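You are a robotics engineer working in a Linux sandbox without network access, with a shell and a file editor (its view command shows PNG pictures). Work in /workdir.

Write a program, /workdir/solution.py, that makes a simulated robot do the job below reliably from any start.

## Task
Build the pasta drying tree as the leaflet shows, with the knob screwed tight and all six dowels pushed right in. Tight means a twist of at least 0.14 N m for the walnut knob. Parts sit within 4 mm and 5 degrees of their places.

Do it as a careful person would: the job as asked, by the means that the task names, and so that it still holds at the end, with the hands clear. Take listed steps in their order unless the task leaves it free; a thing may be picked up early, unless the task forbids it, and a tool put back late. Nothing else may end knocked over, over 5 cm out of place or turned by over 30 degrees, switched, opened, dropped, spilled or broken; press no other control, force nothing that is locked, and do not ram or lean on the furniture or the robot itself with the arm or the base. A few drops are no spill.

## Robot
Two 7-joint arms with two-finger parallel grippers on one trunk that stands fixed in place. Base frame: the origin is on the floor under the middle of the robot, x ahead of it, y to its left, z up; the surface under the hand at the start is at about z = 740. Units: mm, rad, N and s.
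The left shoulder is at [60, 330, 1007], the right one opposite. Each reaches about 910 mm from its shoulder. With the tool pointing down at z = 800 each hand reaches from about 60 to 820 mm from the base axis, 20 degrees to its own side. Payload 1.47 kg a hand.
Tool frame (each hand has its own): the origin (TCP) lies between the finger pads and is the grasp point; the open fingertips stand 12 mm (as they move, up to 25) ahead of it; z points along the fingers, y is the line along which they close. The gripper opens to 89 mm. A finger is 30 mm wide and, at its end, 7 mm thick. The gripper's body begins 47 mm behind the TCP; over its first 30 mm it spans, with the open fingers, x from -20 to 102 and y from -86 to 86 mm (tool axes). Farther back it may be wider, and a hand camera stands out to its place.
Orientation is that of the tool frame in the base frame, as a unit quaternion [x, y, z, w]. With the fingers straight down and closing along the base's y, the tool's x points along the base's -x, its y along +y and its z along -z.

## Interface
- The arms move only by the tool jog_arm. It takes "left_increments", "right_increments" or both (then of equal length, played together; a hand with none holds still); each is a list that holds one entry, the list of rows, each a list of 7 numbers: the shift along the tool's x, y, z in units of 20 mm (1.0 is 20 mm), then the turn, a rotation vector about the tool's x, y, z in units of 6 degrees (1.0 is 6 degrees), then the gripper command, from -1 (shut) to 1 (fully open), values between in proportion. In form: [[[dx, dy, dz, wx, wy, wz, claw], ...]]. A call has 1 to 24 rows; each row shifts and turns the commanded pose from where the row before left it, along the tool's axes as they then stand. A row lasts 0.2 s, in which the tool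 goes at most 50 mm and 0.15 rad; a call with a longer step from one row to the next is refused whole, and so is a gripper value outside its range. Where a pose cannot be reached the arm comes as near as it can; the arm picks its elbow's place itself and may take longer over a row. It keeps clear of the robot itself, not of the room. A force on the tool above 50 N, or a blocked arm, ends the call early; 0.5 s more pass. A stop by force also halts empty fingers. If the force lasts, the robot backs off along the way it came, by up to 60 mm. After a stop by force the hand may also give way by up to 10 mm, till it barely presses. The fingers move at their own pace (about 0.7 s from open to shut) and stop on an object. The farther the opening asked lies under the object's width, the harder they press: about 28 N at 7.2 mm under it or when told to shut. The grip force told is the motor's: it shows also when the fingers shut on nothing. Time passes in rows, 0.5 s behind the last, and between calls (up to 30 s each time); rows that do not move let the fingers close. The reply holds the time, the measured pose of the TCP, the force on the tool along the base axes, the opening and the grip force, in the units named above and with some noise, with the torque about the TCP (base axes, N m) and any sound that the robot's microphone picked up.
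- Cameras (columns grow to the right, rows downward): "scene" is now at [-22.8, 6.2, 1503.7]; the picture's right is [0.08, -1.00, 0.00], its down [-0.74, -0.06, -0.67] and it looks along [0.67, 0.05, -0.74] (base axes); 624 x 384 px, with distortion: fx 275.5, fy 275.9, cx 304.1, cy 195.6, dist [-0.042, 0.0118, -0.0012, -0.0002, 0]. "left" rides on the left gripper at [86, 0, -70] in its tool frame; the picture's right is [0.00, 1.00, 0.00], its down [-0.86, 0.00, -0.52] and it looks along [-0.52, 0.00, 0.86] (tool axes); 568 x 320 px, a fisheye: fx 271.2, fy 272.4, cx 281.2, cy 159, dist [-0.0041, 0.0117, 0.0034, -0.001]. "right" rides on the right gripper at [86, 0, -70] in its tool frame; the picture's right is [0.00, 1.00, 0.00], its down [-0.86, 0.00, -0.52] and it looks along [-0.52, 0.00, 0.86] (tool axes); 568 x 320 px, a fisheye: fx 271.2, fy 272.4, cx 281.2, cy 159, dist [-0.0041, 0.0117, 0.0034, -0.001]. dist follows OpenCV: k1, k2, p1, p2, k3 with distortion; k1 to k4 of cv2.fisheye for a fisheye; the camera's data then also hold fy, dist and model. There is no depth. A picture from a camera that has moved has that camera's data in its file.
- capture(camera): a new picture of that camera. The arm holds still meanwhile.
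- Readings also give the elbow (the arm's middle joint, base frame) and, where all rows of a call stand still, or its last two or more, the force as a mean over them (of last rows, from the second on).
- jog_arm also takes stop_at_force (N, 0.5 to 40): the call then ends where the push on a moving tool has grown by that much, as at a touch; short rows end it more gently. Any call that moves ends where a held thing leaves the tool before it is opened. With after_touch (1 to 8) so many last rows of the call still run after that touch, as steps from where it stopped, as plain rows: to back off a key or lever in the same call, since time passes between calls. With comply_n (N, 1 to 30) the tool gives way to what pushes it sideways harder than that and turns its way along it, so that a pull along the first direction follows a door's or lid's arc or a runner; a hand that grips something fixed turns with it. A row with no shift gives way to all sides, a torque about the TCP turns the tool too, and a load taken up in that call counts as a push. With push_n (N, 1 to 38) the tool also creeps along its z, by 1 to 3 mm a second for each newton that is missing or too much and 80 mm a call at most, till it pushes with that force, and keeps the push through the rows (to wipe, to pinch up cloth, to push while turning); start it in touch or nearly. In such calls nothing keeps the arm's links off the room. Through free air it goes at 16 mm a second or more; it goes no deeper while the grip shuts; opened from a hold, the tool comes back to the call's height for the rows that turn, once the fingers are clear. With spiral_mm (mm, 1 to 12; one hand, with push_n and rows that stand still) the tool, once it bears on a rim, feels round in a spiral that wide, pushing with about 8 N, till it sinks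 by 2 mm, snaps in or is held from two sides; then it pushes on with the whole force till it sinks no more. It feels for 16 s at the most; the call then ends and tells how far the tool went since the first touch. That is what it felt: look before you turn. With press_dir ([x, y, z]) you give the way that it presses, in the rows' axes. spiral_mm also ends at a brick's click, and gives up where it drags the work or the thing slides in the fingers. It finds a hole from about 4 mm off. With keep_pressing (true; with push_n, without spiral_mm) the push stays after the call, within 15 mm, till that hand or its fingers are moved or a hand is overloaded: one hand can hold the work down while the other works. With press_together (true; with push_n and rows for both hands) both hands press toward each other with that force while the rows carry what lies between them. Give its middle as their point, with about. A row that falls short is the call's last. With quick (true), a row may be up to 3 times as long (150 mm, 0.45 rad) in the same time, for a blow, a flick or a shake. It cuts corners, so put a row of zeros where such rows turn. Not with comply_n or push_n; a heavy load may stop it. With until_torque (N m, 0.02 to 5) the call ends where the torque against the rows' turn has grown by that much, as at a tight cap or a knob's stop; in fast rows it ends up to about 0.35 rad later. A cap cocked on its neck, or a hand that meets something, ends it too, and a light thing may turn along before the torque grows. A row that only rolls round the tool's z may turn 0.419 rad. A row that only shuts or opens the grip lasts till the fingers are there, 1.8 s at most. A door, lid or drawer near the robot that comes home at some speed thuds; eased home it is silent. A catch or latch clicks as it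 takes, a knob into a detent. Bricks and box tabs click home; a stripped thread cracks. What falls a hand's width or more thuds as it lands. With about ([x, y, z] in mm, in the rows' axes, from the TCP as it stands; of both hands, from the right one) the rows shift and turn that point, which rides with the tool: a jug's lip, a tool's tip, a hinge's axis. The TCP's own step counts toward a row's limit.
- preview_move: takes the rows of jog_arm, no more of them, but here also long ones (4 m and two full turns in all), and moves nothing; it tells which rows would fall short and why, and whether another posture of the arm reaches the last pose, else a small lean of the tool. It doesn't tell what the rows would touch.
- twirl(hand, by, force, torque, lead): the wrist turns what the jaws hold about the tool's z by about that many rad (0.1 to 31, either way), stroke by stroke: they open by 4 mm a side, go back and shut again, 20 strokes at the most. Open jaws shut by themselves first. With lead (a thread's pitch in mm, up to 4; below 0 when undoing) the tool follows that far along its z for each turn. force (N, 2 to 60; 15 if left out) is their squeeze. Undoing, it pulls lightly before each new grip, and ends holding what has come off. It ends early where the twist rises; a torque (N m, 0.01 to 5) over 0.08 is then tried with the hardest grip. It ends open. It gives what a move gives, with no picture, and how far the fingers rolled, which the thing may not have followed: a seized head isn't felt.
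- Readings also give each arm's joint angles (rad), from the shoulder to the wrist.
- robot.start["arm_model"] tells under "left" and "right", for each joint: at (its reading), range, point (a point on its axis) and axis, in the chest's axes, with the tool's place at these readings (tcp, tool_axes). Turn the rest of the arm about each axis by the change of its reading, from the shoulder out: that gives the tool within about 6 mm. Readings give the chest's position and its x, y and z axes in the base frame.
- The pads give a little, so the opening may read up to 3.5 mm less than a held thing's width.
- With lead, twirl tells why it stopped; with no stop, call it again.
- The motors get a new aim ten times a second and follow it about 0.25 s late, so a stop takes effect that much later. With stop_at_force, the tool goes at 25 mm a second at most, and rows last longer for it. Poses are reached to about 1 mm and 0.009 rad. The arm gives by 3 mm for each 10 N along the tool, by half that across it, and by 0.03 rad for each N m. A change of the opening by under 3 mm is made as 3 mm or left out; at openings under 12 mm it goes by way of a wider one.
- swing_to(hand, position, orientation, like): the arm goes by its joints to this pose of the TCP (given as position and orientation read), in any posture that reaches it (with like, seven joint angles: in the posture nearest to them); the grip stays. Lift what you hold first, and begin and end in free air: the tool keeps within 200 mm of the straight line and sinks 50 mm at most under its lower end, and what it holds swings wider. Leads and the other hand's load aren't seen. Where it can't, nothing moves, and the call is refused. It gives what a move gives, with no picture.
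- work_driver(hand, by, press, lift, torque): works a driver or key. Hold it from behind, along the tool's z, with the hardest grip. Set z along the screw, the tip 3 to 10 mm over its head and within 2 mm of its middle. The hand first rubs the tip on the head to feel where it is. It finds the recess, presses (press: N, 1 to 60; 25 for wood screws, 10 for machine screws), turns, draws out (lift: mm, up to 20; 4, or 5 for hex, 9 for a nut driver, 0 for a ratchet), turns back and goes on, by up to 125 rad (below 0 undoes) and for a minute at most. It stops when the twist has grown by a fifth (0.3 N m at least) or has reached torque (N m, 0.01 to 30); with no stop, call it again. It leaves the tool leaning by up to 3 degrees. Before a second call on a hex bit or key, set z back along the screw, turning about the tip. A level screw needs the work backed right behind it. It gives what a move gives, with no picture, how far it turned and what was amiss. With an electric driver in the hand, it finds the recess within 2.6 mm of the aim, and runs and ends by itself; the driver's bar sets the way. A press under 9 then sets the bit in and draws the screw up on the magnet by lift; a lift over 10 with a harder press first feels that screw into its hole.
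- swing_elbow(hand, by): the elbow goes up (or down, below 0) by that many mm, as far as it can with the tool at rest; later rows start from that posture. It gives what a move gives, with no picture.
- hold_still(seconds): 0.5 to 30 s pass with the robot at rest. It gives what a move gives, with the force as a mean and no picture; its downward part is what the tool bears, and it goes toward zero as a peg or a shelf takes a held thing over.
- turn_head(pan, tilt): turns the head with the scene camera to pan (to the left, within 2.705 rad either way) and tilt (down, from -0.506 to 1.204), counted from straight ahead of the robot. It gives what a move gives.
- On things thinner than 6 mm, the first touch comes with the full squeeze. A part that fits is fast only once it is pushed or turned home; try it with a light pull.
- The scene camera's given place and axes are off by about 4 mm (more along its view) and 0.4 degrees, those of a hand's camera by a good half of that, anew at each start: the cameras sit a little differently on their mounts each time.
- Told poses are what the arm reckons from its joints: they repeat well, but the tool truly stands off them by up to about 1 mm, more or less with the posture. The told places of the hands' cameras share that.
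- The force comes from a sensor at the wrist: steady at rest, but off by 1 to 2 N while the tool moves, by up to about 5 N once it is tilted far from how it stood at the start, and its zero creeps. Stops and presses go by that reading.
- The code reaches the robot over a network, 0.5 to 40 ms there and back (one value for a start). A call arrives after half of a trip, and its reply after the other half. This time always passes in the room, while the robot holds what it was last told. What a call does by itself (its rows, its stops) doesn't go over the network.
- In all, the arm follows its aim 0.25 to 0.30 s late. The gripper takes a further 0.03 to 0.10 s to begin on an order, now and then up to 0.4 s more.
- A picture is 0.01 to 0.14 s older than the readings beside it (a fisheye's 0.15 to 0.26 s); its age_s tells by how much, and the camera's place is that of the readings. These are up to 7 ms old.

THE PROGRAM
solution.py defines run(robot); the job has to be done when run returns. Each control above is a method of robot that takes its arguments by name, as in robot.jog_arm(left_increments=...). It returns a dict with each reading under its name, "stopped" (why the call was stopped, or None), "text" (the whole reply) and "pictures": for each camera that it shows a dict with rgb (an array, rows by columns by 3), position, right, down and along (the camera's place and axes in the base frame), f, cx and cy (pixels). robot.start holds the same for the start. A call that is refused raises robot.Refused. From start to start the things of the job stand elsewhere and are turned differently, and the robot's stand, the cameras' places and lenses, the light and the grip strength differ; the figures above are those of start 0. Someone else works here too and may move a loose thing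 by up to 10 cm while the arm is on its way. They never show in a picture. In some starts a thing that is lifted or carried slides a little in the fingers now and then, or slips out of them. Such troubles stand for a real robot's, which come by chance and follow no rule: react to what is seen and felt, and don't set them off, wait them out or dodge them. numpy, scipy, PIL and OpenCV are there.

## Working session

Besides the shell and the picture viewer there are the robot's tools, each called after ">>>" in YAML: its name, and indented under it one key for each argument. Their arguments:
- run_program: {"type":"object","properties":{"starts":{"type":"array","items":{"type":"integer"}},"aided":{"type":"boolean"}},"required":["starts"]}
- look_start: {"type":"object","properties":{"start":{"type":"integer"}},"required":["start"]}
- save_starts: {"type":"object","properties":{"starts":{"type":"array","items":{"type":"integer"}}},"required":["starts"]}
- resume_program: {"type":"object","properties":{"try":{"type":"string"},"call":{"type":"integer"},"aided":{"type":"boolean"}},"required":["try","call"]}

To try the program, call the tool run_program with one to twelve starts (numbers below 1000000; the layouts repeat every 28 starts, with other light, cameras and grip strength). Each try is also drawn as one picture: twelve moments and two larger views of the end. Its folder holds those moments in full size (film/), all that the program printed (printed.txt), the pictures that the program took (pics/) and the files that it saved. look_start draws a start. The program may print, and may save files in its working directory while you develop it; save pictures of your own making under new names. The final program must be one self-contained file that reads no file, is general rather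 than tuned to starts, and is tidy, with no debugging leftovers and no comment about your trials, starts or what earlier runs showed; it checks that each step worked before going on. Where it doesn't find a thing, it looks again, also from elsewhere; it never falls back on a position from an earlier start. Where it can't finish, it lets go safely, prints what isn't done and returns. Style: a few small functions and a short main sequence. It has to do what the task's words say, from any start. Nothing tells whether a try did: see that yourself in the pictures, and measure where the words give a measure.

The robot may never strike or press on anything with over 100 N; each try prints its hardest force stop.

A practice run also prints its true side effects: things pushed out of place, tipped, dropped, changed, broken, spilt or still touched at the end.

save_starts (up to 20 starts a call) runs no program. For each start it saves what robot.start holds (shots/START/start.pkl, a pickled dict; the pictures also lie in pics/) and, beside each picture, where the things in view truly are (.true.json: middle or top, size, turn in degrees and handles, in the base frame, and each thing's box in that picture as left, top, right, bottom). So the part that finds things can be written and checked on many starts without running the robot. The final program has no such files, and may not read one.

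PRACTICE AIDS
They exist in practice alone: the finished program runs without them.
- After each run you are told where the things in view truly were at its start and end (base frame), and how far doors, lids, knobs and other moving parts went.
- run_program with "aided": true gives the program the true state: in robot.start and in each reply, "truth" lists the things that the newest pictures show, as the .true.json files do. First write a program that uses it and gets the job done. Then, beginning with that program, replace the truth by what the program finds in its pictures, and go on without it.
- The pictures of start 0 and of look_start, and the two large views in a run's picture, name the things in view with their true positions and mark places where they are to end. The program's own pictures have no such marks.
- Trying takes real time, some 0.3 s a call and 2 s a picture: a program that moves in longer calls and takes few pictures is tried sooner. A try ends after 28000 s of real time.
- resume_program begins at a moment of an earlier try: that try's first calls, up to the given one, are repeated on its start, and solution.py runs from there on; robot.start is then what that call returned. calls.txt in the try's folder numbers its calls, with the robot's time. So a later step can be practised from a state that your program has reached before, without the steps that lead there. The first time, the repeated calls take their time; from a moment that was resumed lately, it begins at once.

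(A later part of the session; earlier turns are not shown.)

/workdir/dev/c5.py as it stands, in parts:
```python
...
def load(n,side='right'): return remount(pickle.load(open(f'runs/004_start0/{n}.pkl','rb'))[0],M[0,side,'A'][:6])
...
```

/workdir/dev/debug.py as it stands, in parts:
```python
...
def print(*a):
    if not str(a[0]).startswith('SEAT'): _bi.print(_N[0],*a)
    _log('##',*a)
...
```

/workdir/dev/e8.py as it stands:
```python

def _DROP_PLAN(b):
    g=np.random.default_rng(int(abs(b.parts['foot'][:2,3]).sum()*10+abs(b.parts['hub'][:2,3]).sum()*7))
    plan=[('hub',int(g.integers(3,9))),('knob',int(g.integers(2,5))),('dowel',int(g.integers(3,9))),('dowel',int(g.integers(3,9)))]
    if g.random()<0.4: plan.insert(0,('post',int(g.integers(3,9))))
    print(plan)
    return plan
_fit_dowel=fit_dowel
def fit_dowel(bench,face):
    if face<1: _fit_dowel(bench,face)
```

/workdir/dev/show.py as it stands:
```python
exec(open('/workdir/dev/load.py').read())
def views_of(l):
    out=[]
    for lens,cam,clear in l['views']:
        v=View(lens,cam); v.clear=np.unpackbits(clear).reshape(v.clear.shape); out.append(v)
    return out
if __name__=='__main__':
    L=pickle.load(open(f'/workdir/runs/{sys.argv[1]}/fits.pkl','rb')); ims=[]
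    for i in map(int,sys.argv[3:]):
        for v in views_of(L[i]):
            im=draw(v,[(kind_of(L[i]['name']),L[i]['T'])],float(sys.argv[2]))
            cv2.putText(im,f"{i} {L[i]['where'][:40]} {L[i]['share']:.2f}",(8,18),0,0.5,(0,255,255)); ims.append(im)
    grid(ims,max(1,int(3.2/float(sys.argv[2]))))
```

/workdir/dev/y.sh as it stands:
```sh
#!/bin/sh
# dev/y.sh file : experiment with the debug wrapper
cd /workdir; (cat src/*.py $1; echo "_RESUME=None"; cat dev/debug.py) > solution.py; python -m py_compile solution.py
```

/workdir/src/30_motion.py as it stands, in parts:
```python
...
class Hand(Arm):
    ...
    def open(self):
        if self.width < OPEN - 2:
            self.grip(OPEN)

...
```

View /workdir/dev/a.png

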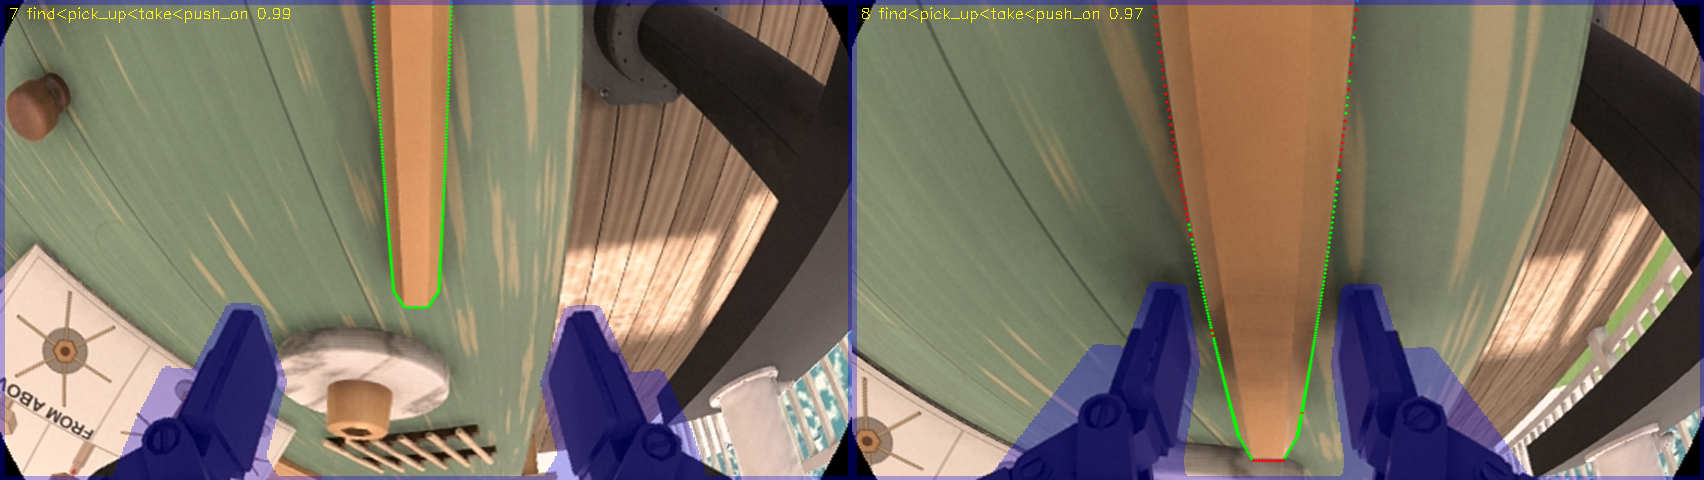

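```bash
cd /workdir; python - <<'E'
import sys
sys.path.insert(0,'dev'); from ed import sub
sub('40','askew = 0.03 < abs(guess[2, 2]) < 0.99','askew = 0.006 < abs(guess[2, 2]) < 0.9999')
import pickle,glob,numpy as np
L=pickle.load(open('runs/035_start316/fits.pkl','rb')); print([round(L[i]['T'][2,2],4) for i in range(6,20)])
a=[]
for f in glob.glob('runs/035*/fits.pkl'):
    for l in pickle.load(open(f,'rb')):
        if l['share']>0.75 and l['where'].startswith('find') and l['leeway'][3]<1: a.append((l['name'],abs(l['T'][2,2]-l['T0'][2,2]),np.degrees(np.arccos(min(1,l['T'][:3,2]@l['T0'][:3,2]))) if abs(l['T0'][2,2])>0.9 else 0))
for n in set(x[0] for x in a): print(n,max(x[1] for x in a if x[0]==n),max(x[2] for x in a if x[0]==n))
E
dev/y.sh dev/e8.py
```

```text
[np.float64(0.0136), np.float64(0.0136), np.float64(0.013), np.float64(0.013), np.float64(0.0125), np.float64(0.0124), np.float64(0.0119), np.float64(0.0119), np.float64(0.0114), np.float64(0.0114), np.float64(0.0109), np.float64(0.0), np.float64(0.0), np.float64(0.0002)]
post 0.0005582542614768916 0.02004045871258069
foot 2.9606845197704956e-08 0.0139422767078006
block 7.245057935767076e-05 0.006548766726822433
```

>>> run_program:
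  starts: [319,304,324,325,326,327,328,329,330,331,333,334]
  aided: true

```text
start 319: the program ran to its end; ended at 2002 s after 1438 calls; force stops 0; side effects: none; picture: runs/036_start319/film.png
truly, at the start (base frame, mm): marble foot middle [682.0, -94.0, 772.0], turned 9.0 degrees; beech post middle [549.0, -405.0, 753.0], turned 98.0 degrees; six-sided hub middle [685.0, -339.0, 758.0], turned 51.0 degrees; birch dowel middle [499.0, 142.0, 757.0], turned 7.0 degrees; birch dowel middle [538.0, 147.0, 757.0], turned 7.0 degrees; birch dowel middle [578.0, 152.0, 757.0], turned 7.0 degrees; birch dowel middle [619.0, 157.0, 757.0], turned -173.0 degrees; birch dowel middle [657.0, 161.0, 757.0], turned 7.0 degrees; birch dowel middle [697.0, 166.0, 757.0], turned 7.0 degrees; walnut knob middle [708.0, -475.0, 758.0], turned -35.0 degrees; dowel rest middle [599.0, 154.0, 748.0], turned -83.0 degrees
truly, at the end (base frame, mm): marble foot middle [574.0, -191.0, 772.0], turned -24.0 degrees; beech post middle [574.0, -191.0, 922.0], turned -83.0 degrees; six-sided hub middle [574.0, -191.0, 1052.0], turned 38.0 degrees; birch dowel middle [570.0, 8.0, 752.0], turned -5.0 degrees; birch dowel middle [544.0, 139.0, 759.0], turned 177.0 degrees; birch dowel middle [578.0, 152.0, 757.0], turned 7.0 degrees; birch dowel middle [619.0, 157.0, 757.0], turned -173.0 degrees; birch dowel middle [657.0, 161.0, 757.0], turned 7.0 degrees; birch dowel middle [697.0, 166.0, 757.0], turned 7.0 degrees; walnut knob middle [575.0, -191.0, 1088.0], turned 39.0 degrees
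17 [('hub', 3), ('knob', 2), ('dowel', 5), ('dowel', 6)]
76 INJECTED DROP hub [ 701. -368.  878.]
76 Setback: the hub has slipped out of the fingers
138 INJECTED DROP knob [ 707. -474.  844.]
138 Setback: the knob has slipped out of the fingers
241 INJECTED DROP dowel [ 552.   19. 1095.]
241 Setback: the dowel has slipped out of the fingers
372 Setback: the dowel does not go home
504 Setback: the dowel does not go home
635 Setback: the dowel does not go home
763 Setback: the dowel does not go home
893 Setback: the dowel does not go home
1025 Setback: the dowel does not go home
1158 Setback: the dowel does not go home
1291 Setback: the dowel does not go home
1422 Setback: the dowel does not go home
1438 Not done: dowel 1

start 304: the program ran to its end; ended at 348 s after 251 calls; force stops 0; side effects: none; picture: runs/036_start304/film.png
truly, at the start (base frame, mm): marble foot middle [592.0, 73.0, 772.0], turned 88.0 degrees; beech post middle [404.0, -187.0, 753.0], turned 101.0 degrees; six-sided hub middle [613.0, -372.0, 758.0], turned -153.0 degrees; birch dowel middle [454.0, 335.0, 757.0], turned 3.0 degrees; birch dowel middle [494.0, 337.0, 757.0], turned 3.0 degrees; birch dowel middle [534.0, 339.0, 757.0], turned 3.0 degrees; birch dowel middle [575.0, 342.0, 757.0], turned -177.0 degrees; birch dowel middle [614.0, 344.0, 757.0], turned 3.0 degrees; birch dowel middle [654.0, 346.0, 757.0], turned 3.0 degrees; walnut knob middle [574.0, -178.0, 758.0], turned -106.0 degrees; dowel rest middle [555.0, 340.0, 748.0], turned -87.0 degrees
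truly, at the end (base frame, mm): marble foot middle [591.0, 72.0, 772.0], turned 88.0 degrees; beech post middle [591.0, 72.0, 922.0], turned 28.0 degrees; six-sided hub middle [573.0, 15.0, 806.0], turned -26.0 degrees; birch dowel middle [454.0, 335.0, 757.0], turned 3.0 degrees; birch dowel middle [494.0, 337.0, 757.0], turned 3.0 degrees; birch dowel middle [534.0, 339.0, 757.0], turned 3.0 degrees; birch dowel middle [575.0, 342.0, 757.0], turned -177.0 degrees; birch dowel middle [614.0, 344.0, 757.0], turned 3.0 degrees; birch dowel middle [654.0, 346.0, 757.0], turned 3.0 degrees; walnut knob middle [646.0, -152.0, 758.0], turned -137.0 degrees
17 [('post', 3), ('hub', 7), ('knob', 4), ('dowel', 3), ('dowel', 5)]
36 INJECTED DROP post [ 506. -150.  850.]
36 Setback: the post has slipped out of the fingers
116 INJECTED DROP hub [ 508.    2. 1128.]
116 Setback: the hub has slipped out of the fingers
130 Setback: the left hand cannot get there
142 Setback: the left hand cannot get there
156 Setback: the left hand cannot get there
168 Setback: the left hand cannot get there
180 Setback: the left hand cannot get there
192 Setback: the left hand cannot get there
219 Setback: the left hand cannot get there
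231 Setback: the left hand cannot get there
243 Setback: the left hand cannot get there
251 Not done: hub, knob, dowels

start 324: the program ran to its end; ended at 228 s after 177 calls; force stops 0; side effects: none; picture: runs/036_start324/film.png
truly, at the start (base frame, mm): marble foot middle [706.0, -69.0, 772.0], turned -128.0 degrees; beech post middle [533.0, -404.0, 753.0], turned 79.0 degrees; six-sided hub middle [740.0, -495.0, 758.0], turned -125.0 degrees; birch dowel middle [568.0, 175.0, 757.0], turned 1.0 degrees; birch dowel middle [608.0, 176.0, 757.0], turned 1.0 degrees; birch dowel middle [648.0, 176.0, 757.0], turned 1.0 degrees; birch dowel middle [690.0, 177.0, 757.0], turned -179.0 degrees; birch dowel middle [728.0, 177.0, 757.0], turned 1.0 degrees; birch dowel middle [768.0, 178.0, 757.0], turned 1.0 degrees; walnut knob middle [674.0, -312.0, 758.0], turned 106.0 degrees; dowel rest middle [669.0, 177.0, 748.0], turned -89.0 degrees
truly, at the end (base frame, mm): marble foot middle [706.0, -69.0, 772.0], turned -128.0 degrees; beech post middle [790.0, -338.0, 770.0], turned 169.0 degrees; six-sided hub middle [742.0, -499.0, 758.0], turned -126.0 degrees; birch dowel middle [568.0, 175.0, 757.0], turned 1.0 degrees; birch dowel middle [608.0, 176.0, 757.0], turned 1.0 degrees; birch dowel middle [648.0, 176.0, 757.0], turned 1.0 degrees; birch dowel middle [690.0, 177.0, 757.0], turned -179.0 degrees; birch dowel middle [728.0, 177.0, 757.0], turned 1.0 degrees; birch dowel middle [768.0, 178.0, 757.0], turned 1.0 degrees; walnut knob middle [669.0, -313.0, 758.0], turned 112.0 degrees
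17 [('post', 6), ('hub', 6), ('knob', 3), ('dowel', 8), ('dowel', 4)]
37 INJECTED DROP post [ 652. -283.  877.]
37 Setback: the post has slipped out of the fingers
54 Setback: the left hand cannot get there
66 Setback: the left hand cannot get there
78 Setback: the left hand cannot get there
90 Setback: the left hand cannot get there
102 Setback: the left hand cannot get there
116 Setback: the left hand cannot get there
128 Setback: the left hand cannot get there
155 Setback: the left hand cannot get there
169 Setback: the left hand cannot get there
177 Not done: post, hub, knob, dowels

start 325: the program ran to its end; ended at 1112 s after 683 calls; force stops 0; side effects: none; picture: runs/036_start325/film.png
truly, at the start (base frame, mm): marble foot middle [827.0, -46.0, 772.0], turned 100.0 degrees; beech post middle [590.0, -317.0, 753.0], turned 85.0 degrees; six-sided hub middle [650.0, -22.0, 758.0], turned 177.0 degrees; birch dowel middle [592.0, 323.0, 757.0], turned -29.0 degrees; birch dowel middle [627.0, 304.0, 757.0], turned -29.0 degrees; birch dowel middle [662.0, 284.0, 757.0], turned -29.0 degrees; birch dowel middle [698.0, 264.0, 757.0], turned 151.0 degrees; birch dowel middle [732.0, 246.0, 757.0], turned -29.0 degrees; birch dowel middle [767.0, 227.0, 757.0], turned -29.0 degrees; walnut knob middle [700.0, -442.0, 758.0], turned 90.0 degrees
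truly, at the end (base frame, mm): marble foot middle [589.0, -185.0, 772.0], turned 102.0 degrees; beech post middle [589.0, -185.0, 922.0], turned -18.0 degrees; six-sided hub middle [589.0, -184.0, 1052.0], turned 44.0 degrees; birch dowel middle [623.0, 359.0, 758.0], turned 107.0 degrees; birch dowel middle [626.0, 305.0, 757.0], turned -29.0 degrees; birch dowel middle [635.0, 239.0, 757.0], turned 157.0 degrees; birch dowel middle [696.0, 266.0, 757.0], turned 151.0 degrees; birch dowel middle [559.0, -75.0, 1062.0], turned 178.0 degrees; birch dowel middle [766.0, 227.0, 757.0], turned -29.0 degrees; walnut knob middle [589.0, -185.0, 1088.0], turned -138.0 degrees
15 [('post', 4), ('hub', 6), ('knob', 4), ('dowel', 7), ('dowel', 4)]
35 INJECTED DROP post [ 691. -232.  828.]
35 Setback: the post has slipped out of the fingers
116 INJECTED DROP hub [ 729.  -94. 1129.]
116 Setback: the hub has slipped out of the fingers
221 INJECTED DROP knob [ 620. -470.  804.]
221 Setback: the knob has slipped out of the fingers
405 INJECTED DROP dowel [ 618.  388. 1135.]
405 Setback: the dowel has slipped out of the fingers
465 Setback: the fingers missed the dowel
529 INJECTED DROP dowel [627. 225. 857.]
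529 Setback: the dowel has slipped out of the fingers
683 The drying tree is built.

start 326: the program ran to its end; ended at 1119 s after 690 calls; force stops 0; side effects: none; picture: runs/036_start326/film.png
truly, at the start (base frame, mm): marble foot middle [639.0, 23.0, 772.0], turned -70.0 degrees; beech post middle [464.0, -226.0, 753.0], turned 101.0 degrees; six-sided hub middle [589.0, -276.0, 758.0], turned -160.0 degrees; birch dowel middle [541.0, 271.0, 757.0], turned 10.0 degrees; birch dowel middle [581.0, 279.0, 757.0], turned 10.0 degrees; birch dowel middle [620.0, 286.0, 757.0], turned 10.0 degrees; birch dowel middle [661.0, 293.0, 757.0], turned -170.0 degrees; birch dowel middle [699.0, 300.0, 757.0], turned 10.0 degrees; birch dowel middle [738.0, 307.0, 757.0], turned 10.0 degrees; walnut knob middle [676.0, -218.0, 758.0], turned 0.0 degrees
truly, at the end (base frame, mm): marble foot middle [559.0, -179.0, 772.0], turned -78.0 degrees; beech post middle [558.0, -179.0, 922.0], turned 162.0 degrees; six-sided hub middle [559.0, -179.0, 1052.0], turned 101.0 degrees; birch dowel middle [528.0, 34.0, 745.0], turned -164.0 degrees; birch dowel middle [580.0, 279.0, 757.0], turned 10.0 degrees; birch dowel middle [620.0, 286.0, 757.0], turned 10.0 degrees; birch dowel middle [660.0, 293.0, 757.0], turned -170.0 degrees; birch dowel middle [506.0, 15.0, 745.0], turned 20.0 degrees; birch dowel middle [535.0, -68.0, 1064.0], turned 51.0 degrees; walnut knob middle [558.0, -179.0, 1088.0], turned -17.0 degrees
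15 [('post', 6), ('hub', 6), ('knob', 4), ('dowel', 7), ('dowel', 6)]
35 INJECTED DROP post [ 596. -134.  914.]
35 Setback: the post has slipped out of the fingers
118 INJECTED DROP hub [ 648.  -86. 1129.]
118 Setback: the hub has slipped out of the fingers
181 INJECTED DROP knob [ 560. -470.  804.]
181 Setback: the knob has slipped out of the fingers
303 INJECTED DROP dowel [ 523.    4. 1092.]
303 Setback: the dowel has slipped out of the fingers
418 INJECTED DROP dowel [ 519.   32. 1095.]
418 Setback: the dowel has slipped out of the fingers
550 Setback: the dowel does not go home
690 The drying tree is built.

start 327: the program ran to its end; ended at 832 s after 493 calls; force stops 0; side effects: none; picture: runs/036_start327/film.png
truly, at the start (base frame, mm): marble foot middle [607.0, -128.0, 772.0], turned 149.0 degrees; beech post middle [428.0, -379.0, 753.0], turned 78.0 degrees; six-sided hub middle [659.0, -445.0, 758.0], turned -6.0 degrees; birch dowel middle [429.0, 259.0, 757.0], turned -20.0 degrees; birch dowel middle [467.0, 245.0, 757.0], turned -20.0 degrees; birch dowel middle [504.0, 232.0, 757.0], turned -20.0 degrees; birch dowel middle [543.0, 218.0, 757.0], turned 160.0 degrees; birch dowel middle [579.0, 205.0, 757.0], turned -20.0 degrees; birch dowel middle [617.0, 191.0, 757.0], turned -20.0 degrees; walnut knob middle [553.0, -343.0, 758.0], turned -6.0 degrees; dowel rest middle [524.0, 225.0, 748.0], turned -110.0 degrees
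truly, at the end (base frame, mm): marble foot middle [552.0, -177.0, 772.0], turned 162.0 degrees; beech post middle [552.0, -177.0, 922.0], turned -17.0 degrees; six-sided hub middle [552.0, -177.0, 1052.0], turned -79.0 degrees; birch dowel middle [369.0, 24.0, 745.0], turned 94.0 degrees; birch dowel middle [527.0, -66.0, 1062.0], turned 41.0 degrees; birch dowel middle [503.0, 232.0, 757.0], turned -20.0 degrees; birch dowel middle [542.0, 218.0, 757.0], turned 160.0 degrees; birch dowel middle [610.0, 184.0, 766.0], turned 116.0 degrees; birch dowel middle [617.0, 191.0, 757.0], turned 160.0 degrees; walnut knob middle [552.0, -177.0, 1088.0], turned 42.0 degrees
16 [('hub', 6), ('knob', 4), ('dowel', 6), ('dowel', 4)]
80 INJECTED DROP hub [ 568. -256.  954.]
80 Setback: the hub has slipped out of the fingers
148 INJECTED DROP knob [ 560. -470.  804.]
148 Setback: the knob has slipped out of the fingers
247 INJECTED DROP dowel [ 408.   41. 1029.]
247 Setback: the dowel has slipped out of the fingers
323 INJECTED DROP dowel [548. 190. 873.]
323 Setback: the dowel has slipped out of the fingers
493 The drying tree is built.

start 328: the program ran to its end; ended at 946 s after 591 calls; force stops 0; side effects: none; picture: runs/036_start328/film.png
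truly, at the start (base frame, mm): marble foot middle [674.0, -326.0, 772.0], turned 149.0 degrees; beech post middle [487.0, -472.0, 753.0], turned 81.0 degrees; six-sided hub middle [565.0, -44.0, 758.0], turned -176.0 degrees; birch dowel middle [543.0, 133.0, 757.0], turned 1.0 degrees; birch dowel middle [583.0, 134.0, 757.0], turned 1.0 degrees; birch dowel middle [623.0, 134.0, 757.0], turned 1.0 degrees; birch dowel middle [664.0, 135.0, 757.0], turned -179.0 degrees; birch dowel middle [703.0, 136.0, 757.0], turned 1.0 degrees; birch dowel middle [743.0, 137.0, 757.0], turned 1.0 degrees; walnut knob middle [573.0, -503.0, 758.0], turned 112.0 degrees; dowel rest middle [643.0, 135.0, 748.0], turned -89.0 degrees
truly, at the end (base frame, mm): marble foot middle [553.0, -207.0, 772.0], turned 165.0 degrees; beech post middle [553.0, -207.0, 922.0], turned -15.0 degrees; six-sided hub middle [553.0, -207.0, 1052.0], turned 164.0 degrees; birch dowel middle [440.0, 7.0, 745.0], turned 14.0 degrees; birch dowel middle [584.0, 134.0, 757.0], turned 1.0 degrees; birch dowel middle [624.0, 135.0, 757.0], turned 1.0 degrees; birch dowel middle [525.0, -97.0, 1064.0], turned 100.0 degrees; birch dowel middle [511.0, -11.0, 745.0], turned 13.0 degrees; birch dowel middle [744.0, 137.0, 757.0], turned 1.0 degrees; walnut knob middle [553.0, -207.0, 1088.0], turned -13.0 degrees
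17 [('hub', 3), ('knob', 4), ('dowel', 5), ('dowel', 6)]
79 INJECTED DROP hub [ 600. -105.  910.]
79 Setback: the hub has slipped out of the fingers
161 INJECTED DROP knob [ 560. -470.  804.]
161 Setback: the knob has slipped out of the fingers
346 INJECTED DROP dowel [ 530.   41. 1023.]
346 Setback: the dowel has slipped out of the fingers
407 INJECTED DROP dowel [ 500.   -1. 1095.]
407 Setback: the dowel has slipped out of the fingers
591 The drying tree is built.

start 329: the program ran to its end; ended at 895 s after 512 calls; force stops 0; side effects: none; picture: runs/036_start329/film.png
truly, at the start (base frame, mm): marble foot middle [721.0, 88.0, 772.0], turned 94.0 degrees; beech post middle [544.0, -147.0, 753.0], turned 94.0 degrees; six-sided hub middle [529.0, 88.0, 758.0], turned 53.0 degrees; birch dowel middle [534.0, 339.0, 757.0], turned -11.0 degrees; birch dowel middle [574.0, 331.0, 757.0], turned -11.0 degrees; birch dowel middle [613.0, 323.0, 757.0], turned -11.0 degrees; birch dowel middle [654.0, 316.0, 757.0], turned 169.0 degrees; birch dowel middle [692.0, 308.0, 757.0], turned -11.0 degrees; birch dowel middle [731.0, 301.0, 757.0], turned -11.0 degrees; walnut knob middle [773.0, -74.0, 758.0], turned 150.0 degrees; dowel rest middle [633.0, 319.0, 748.0], turned -101.0 degrees
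truly, at the end (base frame, mm): marble foot middle [558.0, -188.0, 772.0], turned 46.0 degrees; beech post middle [558.0, -188.0, 922.0], turned -15.0 degrees; six-sided hub middle [558.0, -188.0, 1052.0], turned 44.0 degrees; birch dowel middle [540.0, 287.0, 756.0], turned 168.0 degrees; birch dowel middle [573.0, 331.0, 757.0], turned -11.0 degrees; birch dowel middle [613.0, 323.0, 757.0], turned 169.0 degrees; birch dowel middle [653.0, 316.0, 757.0], turned 169.0 degrees; birch dowel middle [530.0, -78.0, 1063.0], turned 154.0 degrees; birch dowel middle [671.0, 156.0, 745.0], turned -54.0 degrees; walnut knob middle [558.0, -188.0, 1088.0], turned -139.0 degrees
16 [('hub', 6), ('knob', 2), ('dowel', 4), ('dowel', 6)]
75 INJECTED DROP hub [648.  17. 979.]
75 Setback: the hub has slipped out of the fingers
137 INJECTED DROP knob [768. -69. 842.]
137 Setback: the knob has slipped out of the fingers
294 INJECTED DROP dowel [554. 255. 883.]
294 Setback: the dowel has slipped out of the fingers
360 INJECTED DROP dowel [678. 178. 926.]
360 Setback: the dowel has slipped out of the fingers
512 The drying tree is built.

start 330: the program ran to its end; ended at 970 s after 686 calls; force stops 0; side effects: none; picture: runs/036_start330/film.png
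truly, at the start (base frame, mm): marble foot middle [631.0, -133.0, 772.0], turned 2.0 degrees; beech post middle [514.0, -429.0, 753.0], turned 85.0 degrees; six-sided hub middle [824.0, -470.0, 758.0], turned 147.0 degrees; birch dowel middle [542.0, 140.0, 757.0], turned 5.0 degrees; birch dowel middle [582.0, 144.0, 757.0], turned 5.0 degrees; birch dowel middle [621.0, 148.0, 757.0], turned 5.0 degrees; birch dowel middle [663.0, 152.0, 757.0], turned -175.0 degrees; birch dowel middle [701.0, 155.0, 757.0], turned 5.0 degrees; birch dowel middle [741.0, 159.0, 757.0], turned 5.0 degrees; walnut knob middle [795.0, -150.0, 758.0], turned 71.0 degrees; dowel rest middle [642.0, 150.0, 748.0], turned -85.0 degrees
truly, at the end (base frame, mm): marble foot middle [631.0, -134.0, 772.0], turned 1.0 degrees; beech post middle [631.0, -134.0, 922.0], turned -59.0 degrees; six-sided hub middle [631.0, -134.0, 1052.0], turned 121.0 degrees; birch dowel middle [542.0, 140.0, 757.0], turned 5.0 degrees; birch dowel middle [587.0, 160.0, 760.0], turned 170.0 degrees; birch dowel middle [621.0, 148.0, 757.0], turned 5.0 degrees; birch dowel middle [663.0, 152.0, 757.0], turned -175.0 degrees; birch dowel middle [701.0, 155.0, 757.0], turned 5.0 degrees; birch dowel middle [741.0, 159.0, 757.0], turned 5.0 degrees; walnut knob middle [751.0, -246.0, 759.0], turned -124.0 degrees
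16 [('post', 3), ('hub', 8), ('knob', 3), ('dowel', 6), ('dowel', 6)]
33 INJECTED DROP post [ 528. -356.  850.]
33 Setback: the post has slipped out of the fingers
116 INJECTED DROP hub [ 600.    4. 1057.]
116 Setback: the hub has slipped out of the fingers
200 INJECTED DROP knob [ 775. -208.  818.]
200 Setback: the knob has slipped out of the fingers
256 Setback: the knob does not stay in place
315 Setback: the knob does not stay in place
383 Setback: the knob does not stay in place
434 Setback: the knob does not stay in place
458 Setback: the knob is not where it was
515 Setback: the knob does not stay in place
572 Setback: the knob does not stay in place
635 Setback: the knob does not stay in place
674 Setback: the right hand cannot get there
686 Not done: knob, dowels

start 331: the program ran to its end; ended at 1125 s after 737 calls; force stops 0; side effects: none; picture: runs/036_start331/film.png
truly, at the start (base frame, mm): marble foot middle [638.0, -68.0, 772.0], turned 80.0 degrees; beech post middle [615.0, -399.0, 753.0], turned 96.0 degrees; six-sided hub middle [799.0, -289.0, 758.0], turned 104.0 degrees; birch dowel middle [561.0, 250.0, 757.0], turned -8.0 degrees; birch dowel middle [601.0, 244.0, 757.0], turned -8.0 degrees; birch dowel middle [641.0, 239.0, 757.0], turned -8.0 degrees; birch dowel middle [681.0, 233.0, 757.0], turned 172.0 degrees; birch dowel middle [720.0, 227.0, 757.0], turned -8.0 degrees; birch dowel middle [759.0, 222.0, 757.0], turned -8.0 degrees; walnut knob middle [808.0, -101.0, 758.0], turned 39.0 degrees
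truly, at the end (base frame, mm): marble foot middle [591.0, -185.0, 772.0], turned 41.0 degrees; beech post middle [591.0, -185.0, 922.0], turned 101.0 degrees; six-sided hub middle [591.0, -184.0, 1052.0], turned -20.0 degrees; birch dowel middle [560.0, 14.0, 745.0], turned 9.0 degrees; birch dowel middle [601.0, 244.0, 757.0], turned -8.0 degrees; birch dowel middle [641.0, 239.0, 757.0], turned -8.0 degrees; birch dowel middle [652.0, 105.0, 752.0], turned 158.0 degrees; birch dowel middle [720.0, 227.0, 757.0], turned -8.0 degrees; birch dowel middle [573.0, -73.0, 1062.0], turned 38.0 degrees; walnut knob middle [591.0, -184.0, 1088.0], turned -139.0 degrees
16 [('post', 3), ('hub', 7), ('knob', 4), ('dowel', 5), ('dowel', 4)]
33 INJECTED DROP post [ 589. -313.  844.]
33 Setback: the post has slipped out of the fingers
114 INJECTED DROP hub [ 594. -168. 1067.]
114 Setback: the hub has slipped out of the fingers
237 INJECTED DROP knob [ 730. -190.  813.]
237 Setback: the knob has slipped out of the fingers
365 INJECTED DROP dowel [ 557.   29. 1095.]
365 Setback: the dowel has slipped out of the fingers
425 INJECTED DROP dowel [654. 123. 975.]
425 Setback: the dowel has slipped out of the fingers
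737 The drying tree is built.

start 333: the program ran to its end; ended at 930 s after 556 calls; force stops 0; side effects: none; picture: runs/036_start333/film.png
truly, at the start (base frame, mm): marble foot middle [597.0, -4.0, 772.0], turned 90.0 degrees; beech post middle [508.0, -266.0, 753.0], turned 89.0 degrees; six-sided hub middle [605.0, -356.0, 758.0], turned -143.0 degrees; birch dowel middle [500.0, 234.0, 757.0], turned 32.0 degrees; birch dowel middle [534.0, 255.0, 757.0], turned 32.0 degrees; birch dowel middle [568.0, 276.0, 757.0], turned 32.0 degrees; birch dowel middle [603.0, 298.0, 757.0], turned -148.0 degrees; birch dowel middle [636.0, 318.0, 757.0], turned 32.0 degrees; birch dowel middle [670.0, 339.0, 757.0], turned 32.0 degrees; walnut knob middle [776.0, -285.0, 758.0], turned -31.0 degrees; dowel rest middle [586.0, 287.0, 748.0], turned -58.0 degrees
truly, at the end (base frame, mm): marble foot middle [559.0, -181.0, 772.0], turned 99.0 degrees; beech post middle [559.0, -181.0, 922.0], turned 98.0 degrees; six-sided hub middle [559.0, -181.0, 1052.0], turned 40.0 degrees; birch dowel middle [663.0, 319.0, 757.0], turned 31.0 degrees; birch dowel middle [534.0, 256.0, 757.0], turned 31.0 degrees; birch dowel middle [590.0, 211.0, 757.0], turned 41.0 degrees; birch dowel middle [537.0, -70.0, 1063.0], turned 104.0 degrees; birch dowel middle [637.0, 319.0, 757.0], turned -149.0 degrees; birch dowel middle [671.0, 340.0, 757.0], turned -149.0 degrees; walnut knob middle [559.0, -181.0, 1088.0], turned 39.0 degrees
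17 [('post', 8), ('hub', 7), ('knob', 3), ('dowel', 4), ('dowel', 3)]
40 INJECTED DROP post [ 713. -160.  916.]
40 Setback: the post has slipped out of the fingers
124 Setback: the hub has slipped out of the fingers
168 INJECTED DROP hub [ 513.  -86. 1068.]
168 Setback: the hub has slipped out of the fingers
233 INJECTED DROP knob [ 725. -290.  819.]
233 Setback: the knob has slipped out of the fingers
354 INJECTED DROP dowel [624. 306. 880.]
354 Setback: the dowel has slipped out of the fingers
413 INJECTED DROP dowel [569. 233. 902.]
413 Setback: the dowel has slipped out of the fingers
556 The drying tree is built.

start 334: the program ran to its end; ended at 593 s after 473 calls; force stops 0; side effects: tree hub on the floor; picture: runs/036_start334/film.png
truly, at the start (base frame, mm): marble foot middle [675.0, 24.0, 772.0], turned -24.0 degrees; beech post middle [474.0, -307.0, 753.0], turned 95.0 degrees; six-sided hub middle [651.0, -200.0, 758.0], turned 152.0 degrees; birch dowel middle [562.0, 270.0, 757.0], turned 20.0 degrees; birch dowel middle [600.0, 284.0, 757.0], turned 20.0 degrees; birch dowel middle [637.0, 297.0, 757.0], turned 20.0 degrees; birch dowel middle [676.0, 311.0, 757.0], turned -160.0 degrees; birch dowel middle [713.0, 324.0, 757.0], turned 20.0 degrees; birch dowel middle [750.0, 338.0, 757.0], turned 20.0 degrees; walnut knob middle [701.0, -356.0, 758.0], turned 126.0 degrees
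truly, at the end (base frame, mm): marble foot middle [675.0, 24.0, 772.0], turned -24.0 degrees; beech post middle [675.0, 24.0, 922.0], turned 156.0 degrees; six-sided hub middle [488.0, -337.0, 18.0], turned -116.0 degrees; birch dowel middle [562.0, 270.0, 757.0], turned 20.0 degrees; birch dowel middle [600.0, 284.0, 757.0], turned 20.0 degrees; birch dowel middle [637.0, 297.0, 757.0], turned 20.0 degrees; birch dowel middle [676.0, 311.0, 757.0], turned -160.0 degrees; birch dowel middle [713.0, 324.0, 757.0], turned 20.0 degrees; birch dowel middle [750.0, 338.0, 757.0], turned 20.0 degrees; walnut knob middle [701.0, -356.0, 758.0], turned 126.0 degrees
16 [('post', 3), ('hub', 8), ('knob', 4), ('dowel', 6), ('dowel', 8)]
33 INJECTED DROP post [ 518. -263.  836.]
33 Setback: the post has slipped out of the fingers
110 INJECTED DROP hub [ 606.  -58. 1129.]
110 Setback: the hub has slipped out of the fingers
144 Setback: the hub has slipped out of the fingers
182 Setback: the hub has slipped out of the fingers
225 Setback: the left hand cannot get there
265 Setback: the left hand cannot get there
305 Setback: the left hand cannot get there
345 Setback: the left hand cannot get there
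385 Setback: the left hand cannot get there
425 Setback: the left hand cannot get there
465 Setback: the left hand cannot get there
473 Not done: hub, knob, dowels
```

```bash
cd /workdir; C=200 dev/lt 036_start319 241 375 | grep "SEAT seen\|truth scene\|Setback\|push_end.*STOP"; grep "SEAT seen" runs/036_start326/log.txt; python - <<'E'
import pickle
for r in ('319','326'):
    L=pickle.load(open(f'/workdir/runs/036_start{r}/fits.pkl','rb'))
    calls=sorted({l['call'] for l in L if 'see_dowel' in l['where'] and l['name']=='dowel'})
    print(r,[(c,max((round(l['share'],2),i) for i,l in enumerate(L) if l['call']==c and l['name']=='dowel')) for c in calls][:12])
E
grep -h "SEAT seen" runs/03[0-6]*/log.txt | awk '{print $NF}' | sort -n | uniq -c | tr '\n' ' '
```

```text
241 ## Setback: the dowel has slipped out of the fingers
260    truth scene foot [569, -196, 772] -29/0; post [569, -196, 922] -88/0; hub [569, -196, 1052] 34/0; dowel [570, 8, 752] -5/94; dowel [544, 139, 759] 177/92; knob [569, -196, 1088] 34/0
277 ## SEAT seen 30.2 [1.  1.1 0. ] 0.54
301 ## SEAT seen 9.3 [1.1 7.9 0.1] 0.52
328 ## SEAT seen 32.5 [1.3 1.  0. ] 0.51
352 ## SEAT seen 6.9 [0.7 8.1 0. ] 0.52
372 ## Setback: the dowel does not go home
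336 ## SEAT seen 4.2 [-0.2  8.  -0. ] 0.46
363 ## SEAT seen 10.7 [-0.3  8.  -0. ] 0.46
388 ## SEAT seen 5.7 [0.1 8.1 0. ] 0.42
451 ## SEAT seen 11.4 [-0.1  3.  -0. ] 0.46
476 ## SEAT seen 22.1 [ 0.4  2.  -0. ] 0.51
502 ## SEAT seen -0.0 [0.4 7.9 0. ] 0.47
530 ## SEAT seen 4.9 [-0.2  3.1 -0. ] 0.5
584 ## SEAT seen 1.5 [-0.3  2.9 -0. ] 0.44
654 ## SEAT seen 26.7 [-0.4  2.  -0. ] 0.93
319 [(277, (np.float64(0.54), 132)), (301, (np.float64(0.52), 160)), (328, (np.float64(0.51), 171)), (352, (np.float64(0.52), 192)), (407, (np.float64(0.48), 210)), (433, (np.float64(0.6), 226)), (458, (np.float64(0.52), 241)), (484, (np.float64(0.51), 254)), (537, (np.float64(0.55), 265)), (563, (np.float64(0.55), 290)), (589, (np.float64(0.52), 300)), (616, (np.float64(0.49), 310))]
326 [(336, (np.float64(0.46), 150)), (363, (np.float64(0.46), 166)), (388, (np.float64(0.42), 182)), (451, (np.float64(0.46), 198)), (476, (np.float64(0.51), 212)), (502, (np.float64(0.47), 236)), (530, (np.float64(0.5), 249)), (584, (np.float64(0.44), 269)), (654, (np.float64(0.93), 290))]
      1 0.0       1 0.14       2 0.18       3 0.23       4 0.24       2 0.26       1 0.27       2 0.28       1 0.29       1 0.3       3 0.31       1 0.33       4 0.34       1 0.35       2 0.36       4 0.37       1 0.38       7 0.39       5 0.4       2 0.41       4 0.42       1 0.43       3 0.44       2 0.45       5 0.46       4 0.47       5 0.48       6 0.49       5 0.5       9 0.51      12 0.52       5 0.53       5 0.54       4 0.55       3 0.56       1 0.57       1 0.59       1 0.6       1 0.68       1 0.73       1 0.76       2 0.77       3 0.78       3 0.79       2 0.8       3 0.81       1 0.82       5 0.83       5 0.84       5 0.85       1 0.86       8 0.87       9 0.88       4 0.89       7 0.9       7 0.91       6 0.92      11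 0.93      14 0.94      17 0.95      12 0.96      17 0.97       7 0.98       8 0.99       1 1.0 
```

```bash
cd /workdir; python dev/show.py 036_start319 1 132 226 160; cp dev/a.png dev/b.png; for f in runs/02[5-9]*/log.txt runs/03[0-6]*/log.txt; do grep -H "SEAT seen" $f; done | awk '$NF>0.55 && $NF<0.8' | cut -c1-120 | head -40
```

```text
runs/025_start10/log.txt:413 ## SEAT seen 26.0 [-1.2  1.1 -0. ] 0.78
runs/027_start140/log.txt:552 ## SEAT seen 14.0 [-1.1  3.9 -0. ] 0.71
runs/027_start150/log.txt:293 ## SEAT seen 26.3 [-0.1  1.6 -0. ] 0.77
runs/027_start160/log.txt:248 ## SEAT seen 27.6 [-1.5  1.1 -0. ] 0.68
runs/027_start163/log.txt:448 ## SEAT seen 26.1 [-1.6  2.  -0. ] 0.77
runs/030_start171/log.txt:478 ## SEAT seen 26.2 [-2.1  1.4 -0. ] 0.78
runs/030_start171/log.txt:586 ## SEAT seen 26.8 [-1.4  1.3 -0. ] 0.73
runs/030_start179/log.txt:208 ## SEAT seen 27.0 [0.1 0.8 0. ] 0.79
runs/030_start187/log.txt:300 ## SEAT seen 28.2 [-1.7  0.7 -0. ] 0.77
runs/030_start193/log.txt:489 ## SEAT seen 26.4 [-0.8  0.8 -0. ] 0.77
runs/031_start192/log.txt:271 ## SEAT seen 9.2 [-1.5  3.3 -0.1] 0.79
runs/031_start193/log.txt:265 ## SEAT seen 26.5 [-0.4  1.8 -0. ] 0.79
runs/031_start196/log.txt:711 ## SEAT seen 27.3 [-0.9  1.  -0. ] 0.78
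runs/031_start198/log.txt:459 ## SEAT seen 26.7 [-0.5  1.5 -0. ] 0.76
runs/031_start209/log.txt:475 ## SEAT seen 26.6 [-1.6  1.  -0. ] 0.68
runs/031_start212/log.txt:263 ## SEAT seen 26.4 [-1.5  1.  -0. ] 0.78
runs/032_start224/log.txt:452 ## SEAT seen 14.8 [-1.7  8.  -0.1] 0.56
runs/032_start245/log.txt:712 ## SEAT seen 36.7 [0.1 1.  0. ] 0.56
runs/032_start245/log.txt:993 ## SEAT seen 29.1 [-0.5  1.  -0. ] 0.57
runs/032_start245/log.txt:1199 ## SEAT seen 26.5 [-0.3  1.  -0. ] 0.59
runs/036_start319/log.txt:433 ## SEAT seen 1.7 [4.1 8.2 0.1] 0.6
runs/036_start319/log.txt:1401 ## SEAT seen 5.5 [ 2.9  7.9 -0. ] 0.56
```

View /workdir/dev/a.png

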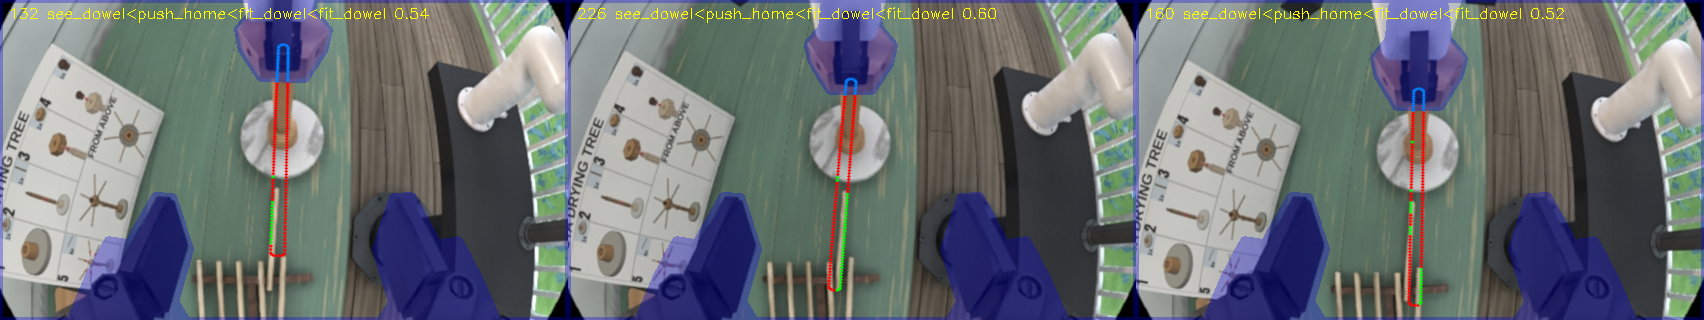

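```bash
cd /workdir; python - <<'E'
import glob,re
tp=[];fp=[]
for f in sorted(glob.glob('runs/02[5-9]*/log.txt')+glob.glob('runs/03*/log.txt')):
    started=False
    for l in open(f):
        if 'SEAT started' in l: started=float(l.split()[-1])>4
        elif '== STEP' in l: started=False
        elif 'SEAT seen' in l: (tp if started else fp).append((float(l.split()[-1]),f[5:-8],l.split()[0],l.split()[4]))
print(len(tp),sorted(tp)[:14]); print(len(fp),sorted(fp)[-14:])
E
```

```text
254 [(0.18, '032_start231', '531', '4.6'), (0.23, '031_start203', '451', '20.0'), (0.23, '032_start231', '1046', '22.8'), (0.24, '032_start231', '564', '1.9'), (0.26, '032_start231', '858', '30.0'), (0.27, '032_start234', '932', '33.5'), (0.29, '032_start231', '657', '5.6'), (0.31, '032_start234', '1245', '8.1'), (0.31, '032_start245', '598', '18.7'), (0.34, '032_start234', '842', '21.9'), (0.35, '032_start234', '1045', '17.4'), (0.36, '032_start234', '573', '-1.2'), (0.36, '032_start245', '480', '28.0'), (0.37, '032_start231', '953', '30.4')]
97 [(0.54, '036_start319', '1244', '3.0'), (0.54, '036_start319', '277', '30.2'), (0.54, '036_start319', '797', '5.8'), (0.54, '036_start319', '821', '11.2'), (0.54, '036_start319', '928', '18.0'), (0.55, '036_start319', '1192', '6.2'), (0.55, '036_start319', '537', '21.2'), (0.55, '036_start319', '563', '12.6'), (0.56, '032_start224', '452', '14.8'), (0.56, '032_start245', '712', '36.7'), (0.56, '036_start319', '1401', '5.5'), (0.57, '032_start245', '993', '29.1'), (0.59, '032_start245', '1199', '26.5'), (0.6, '036_start319', '433', '1.7')]
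```

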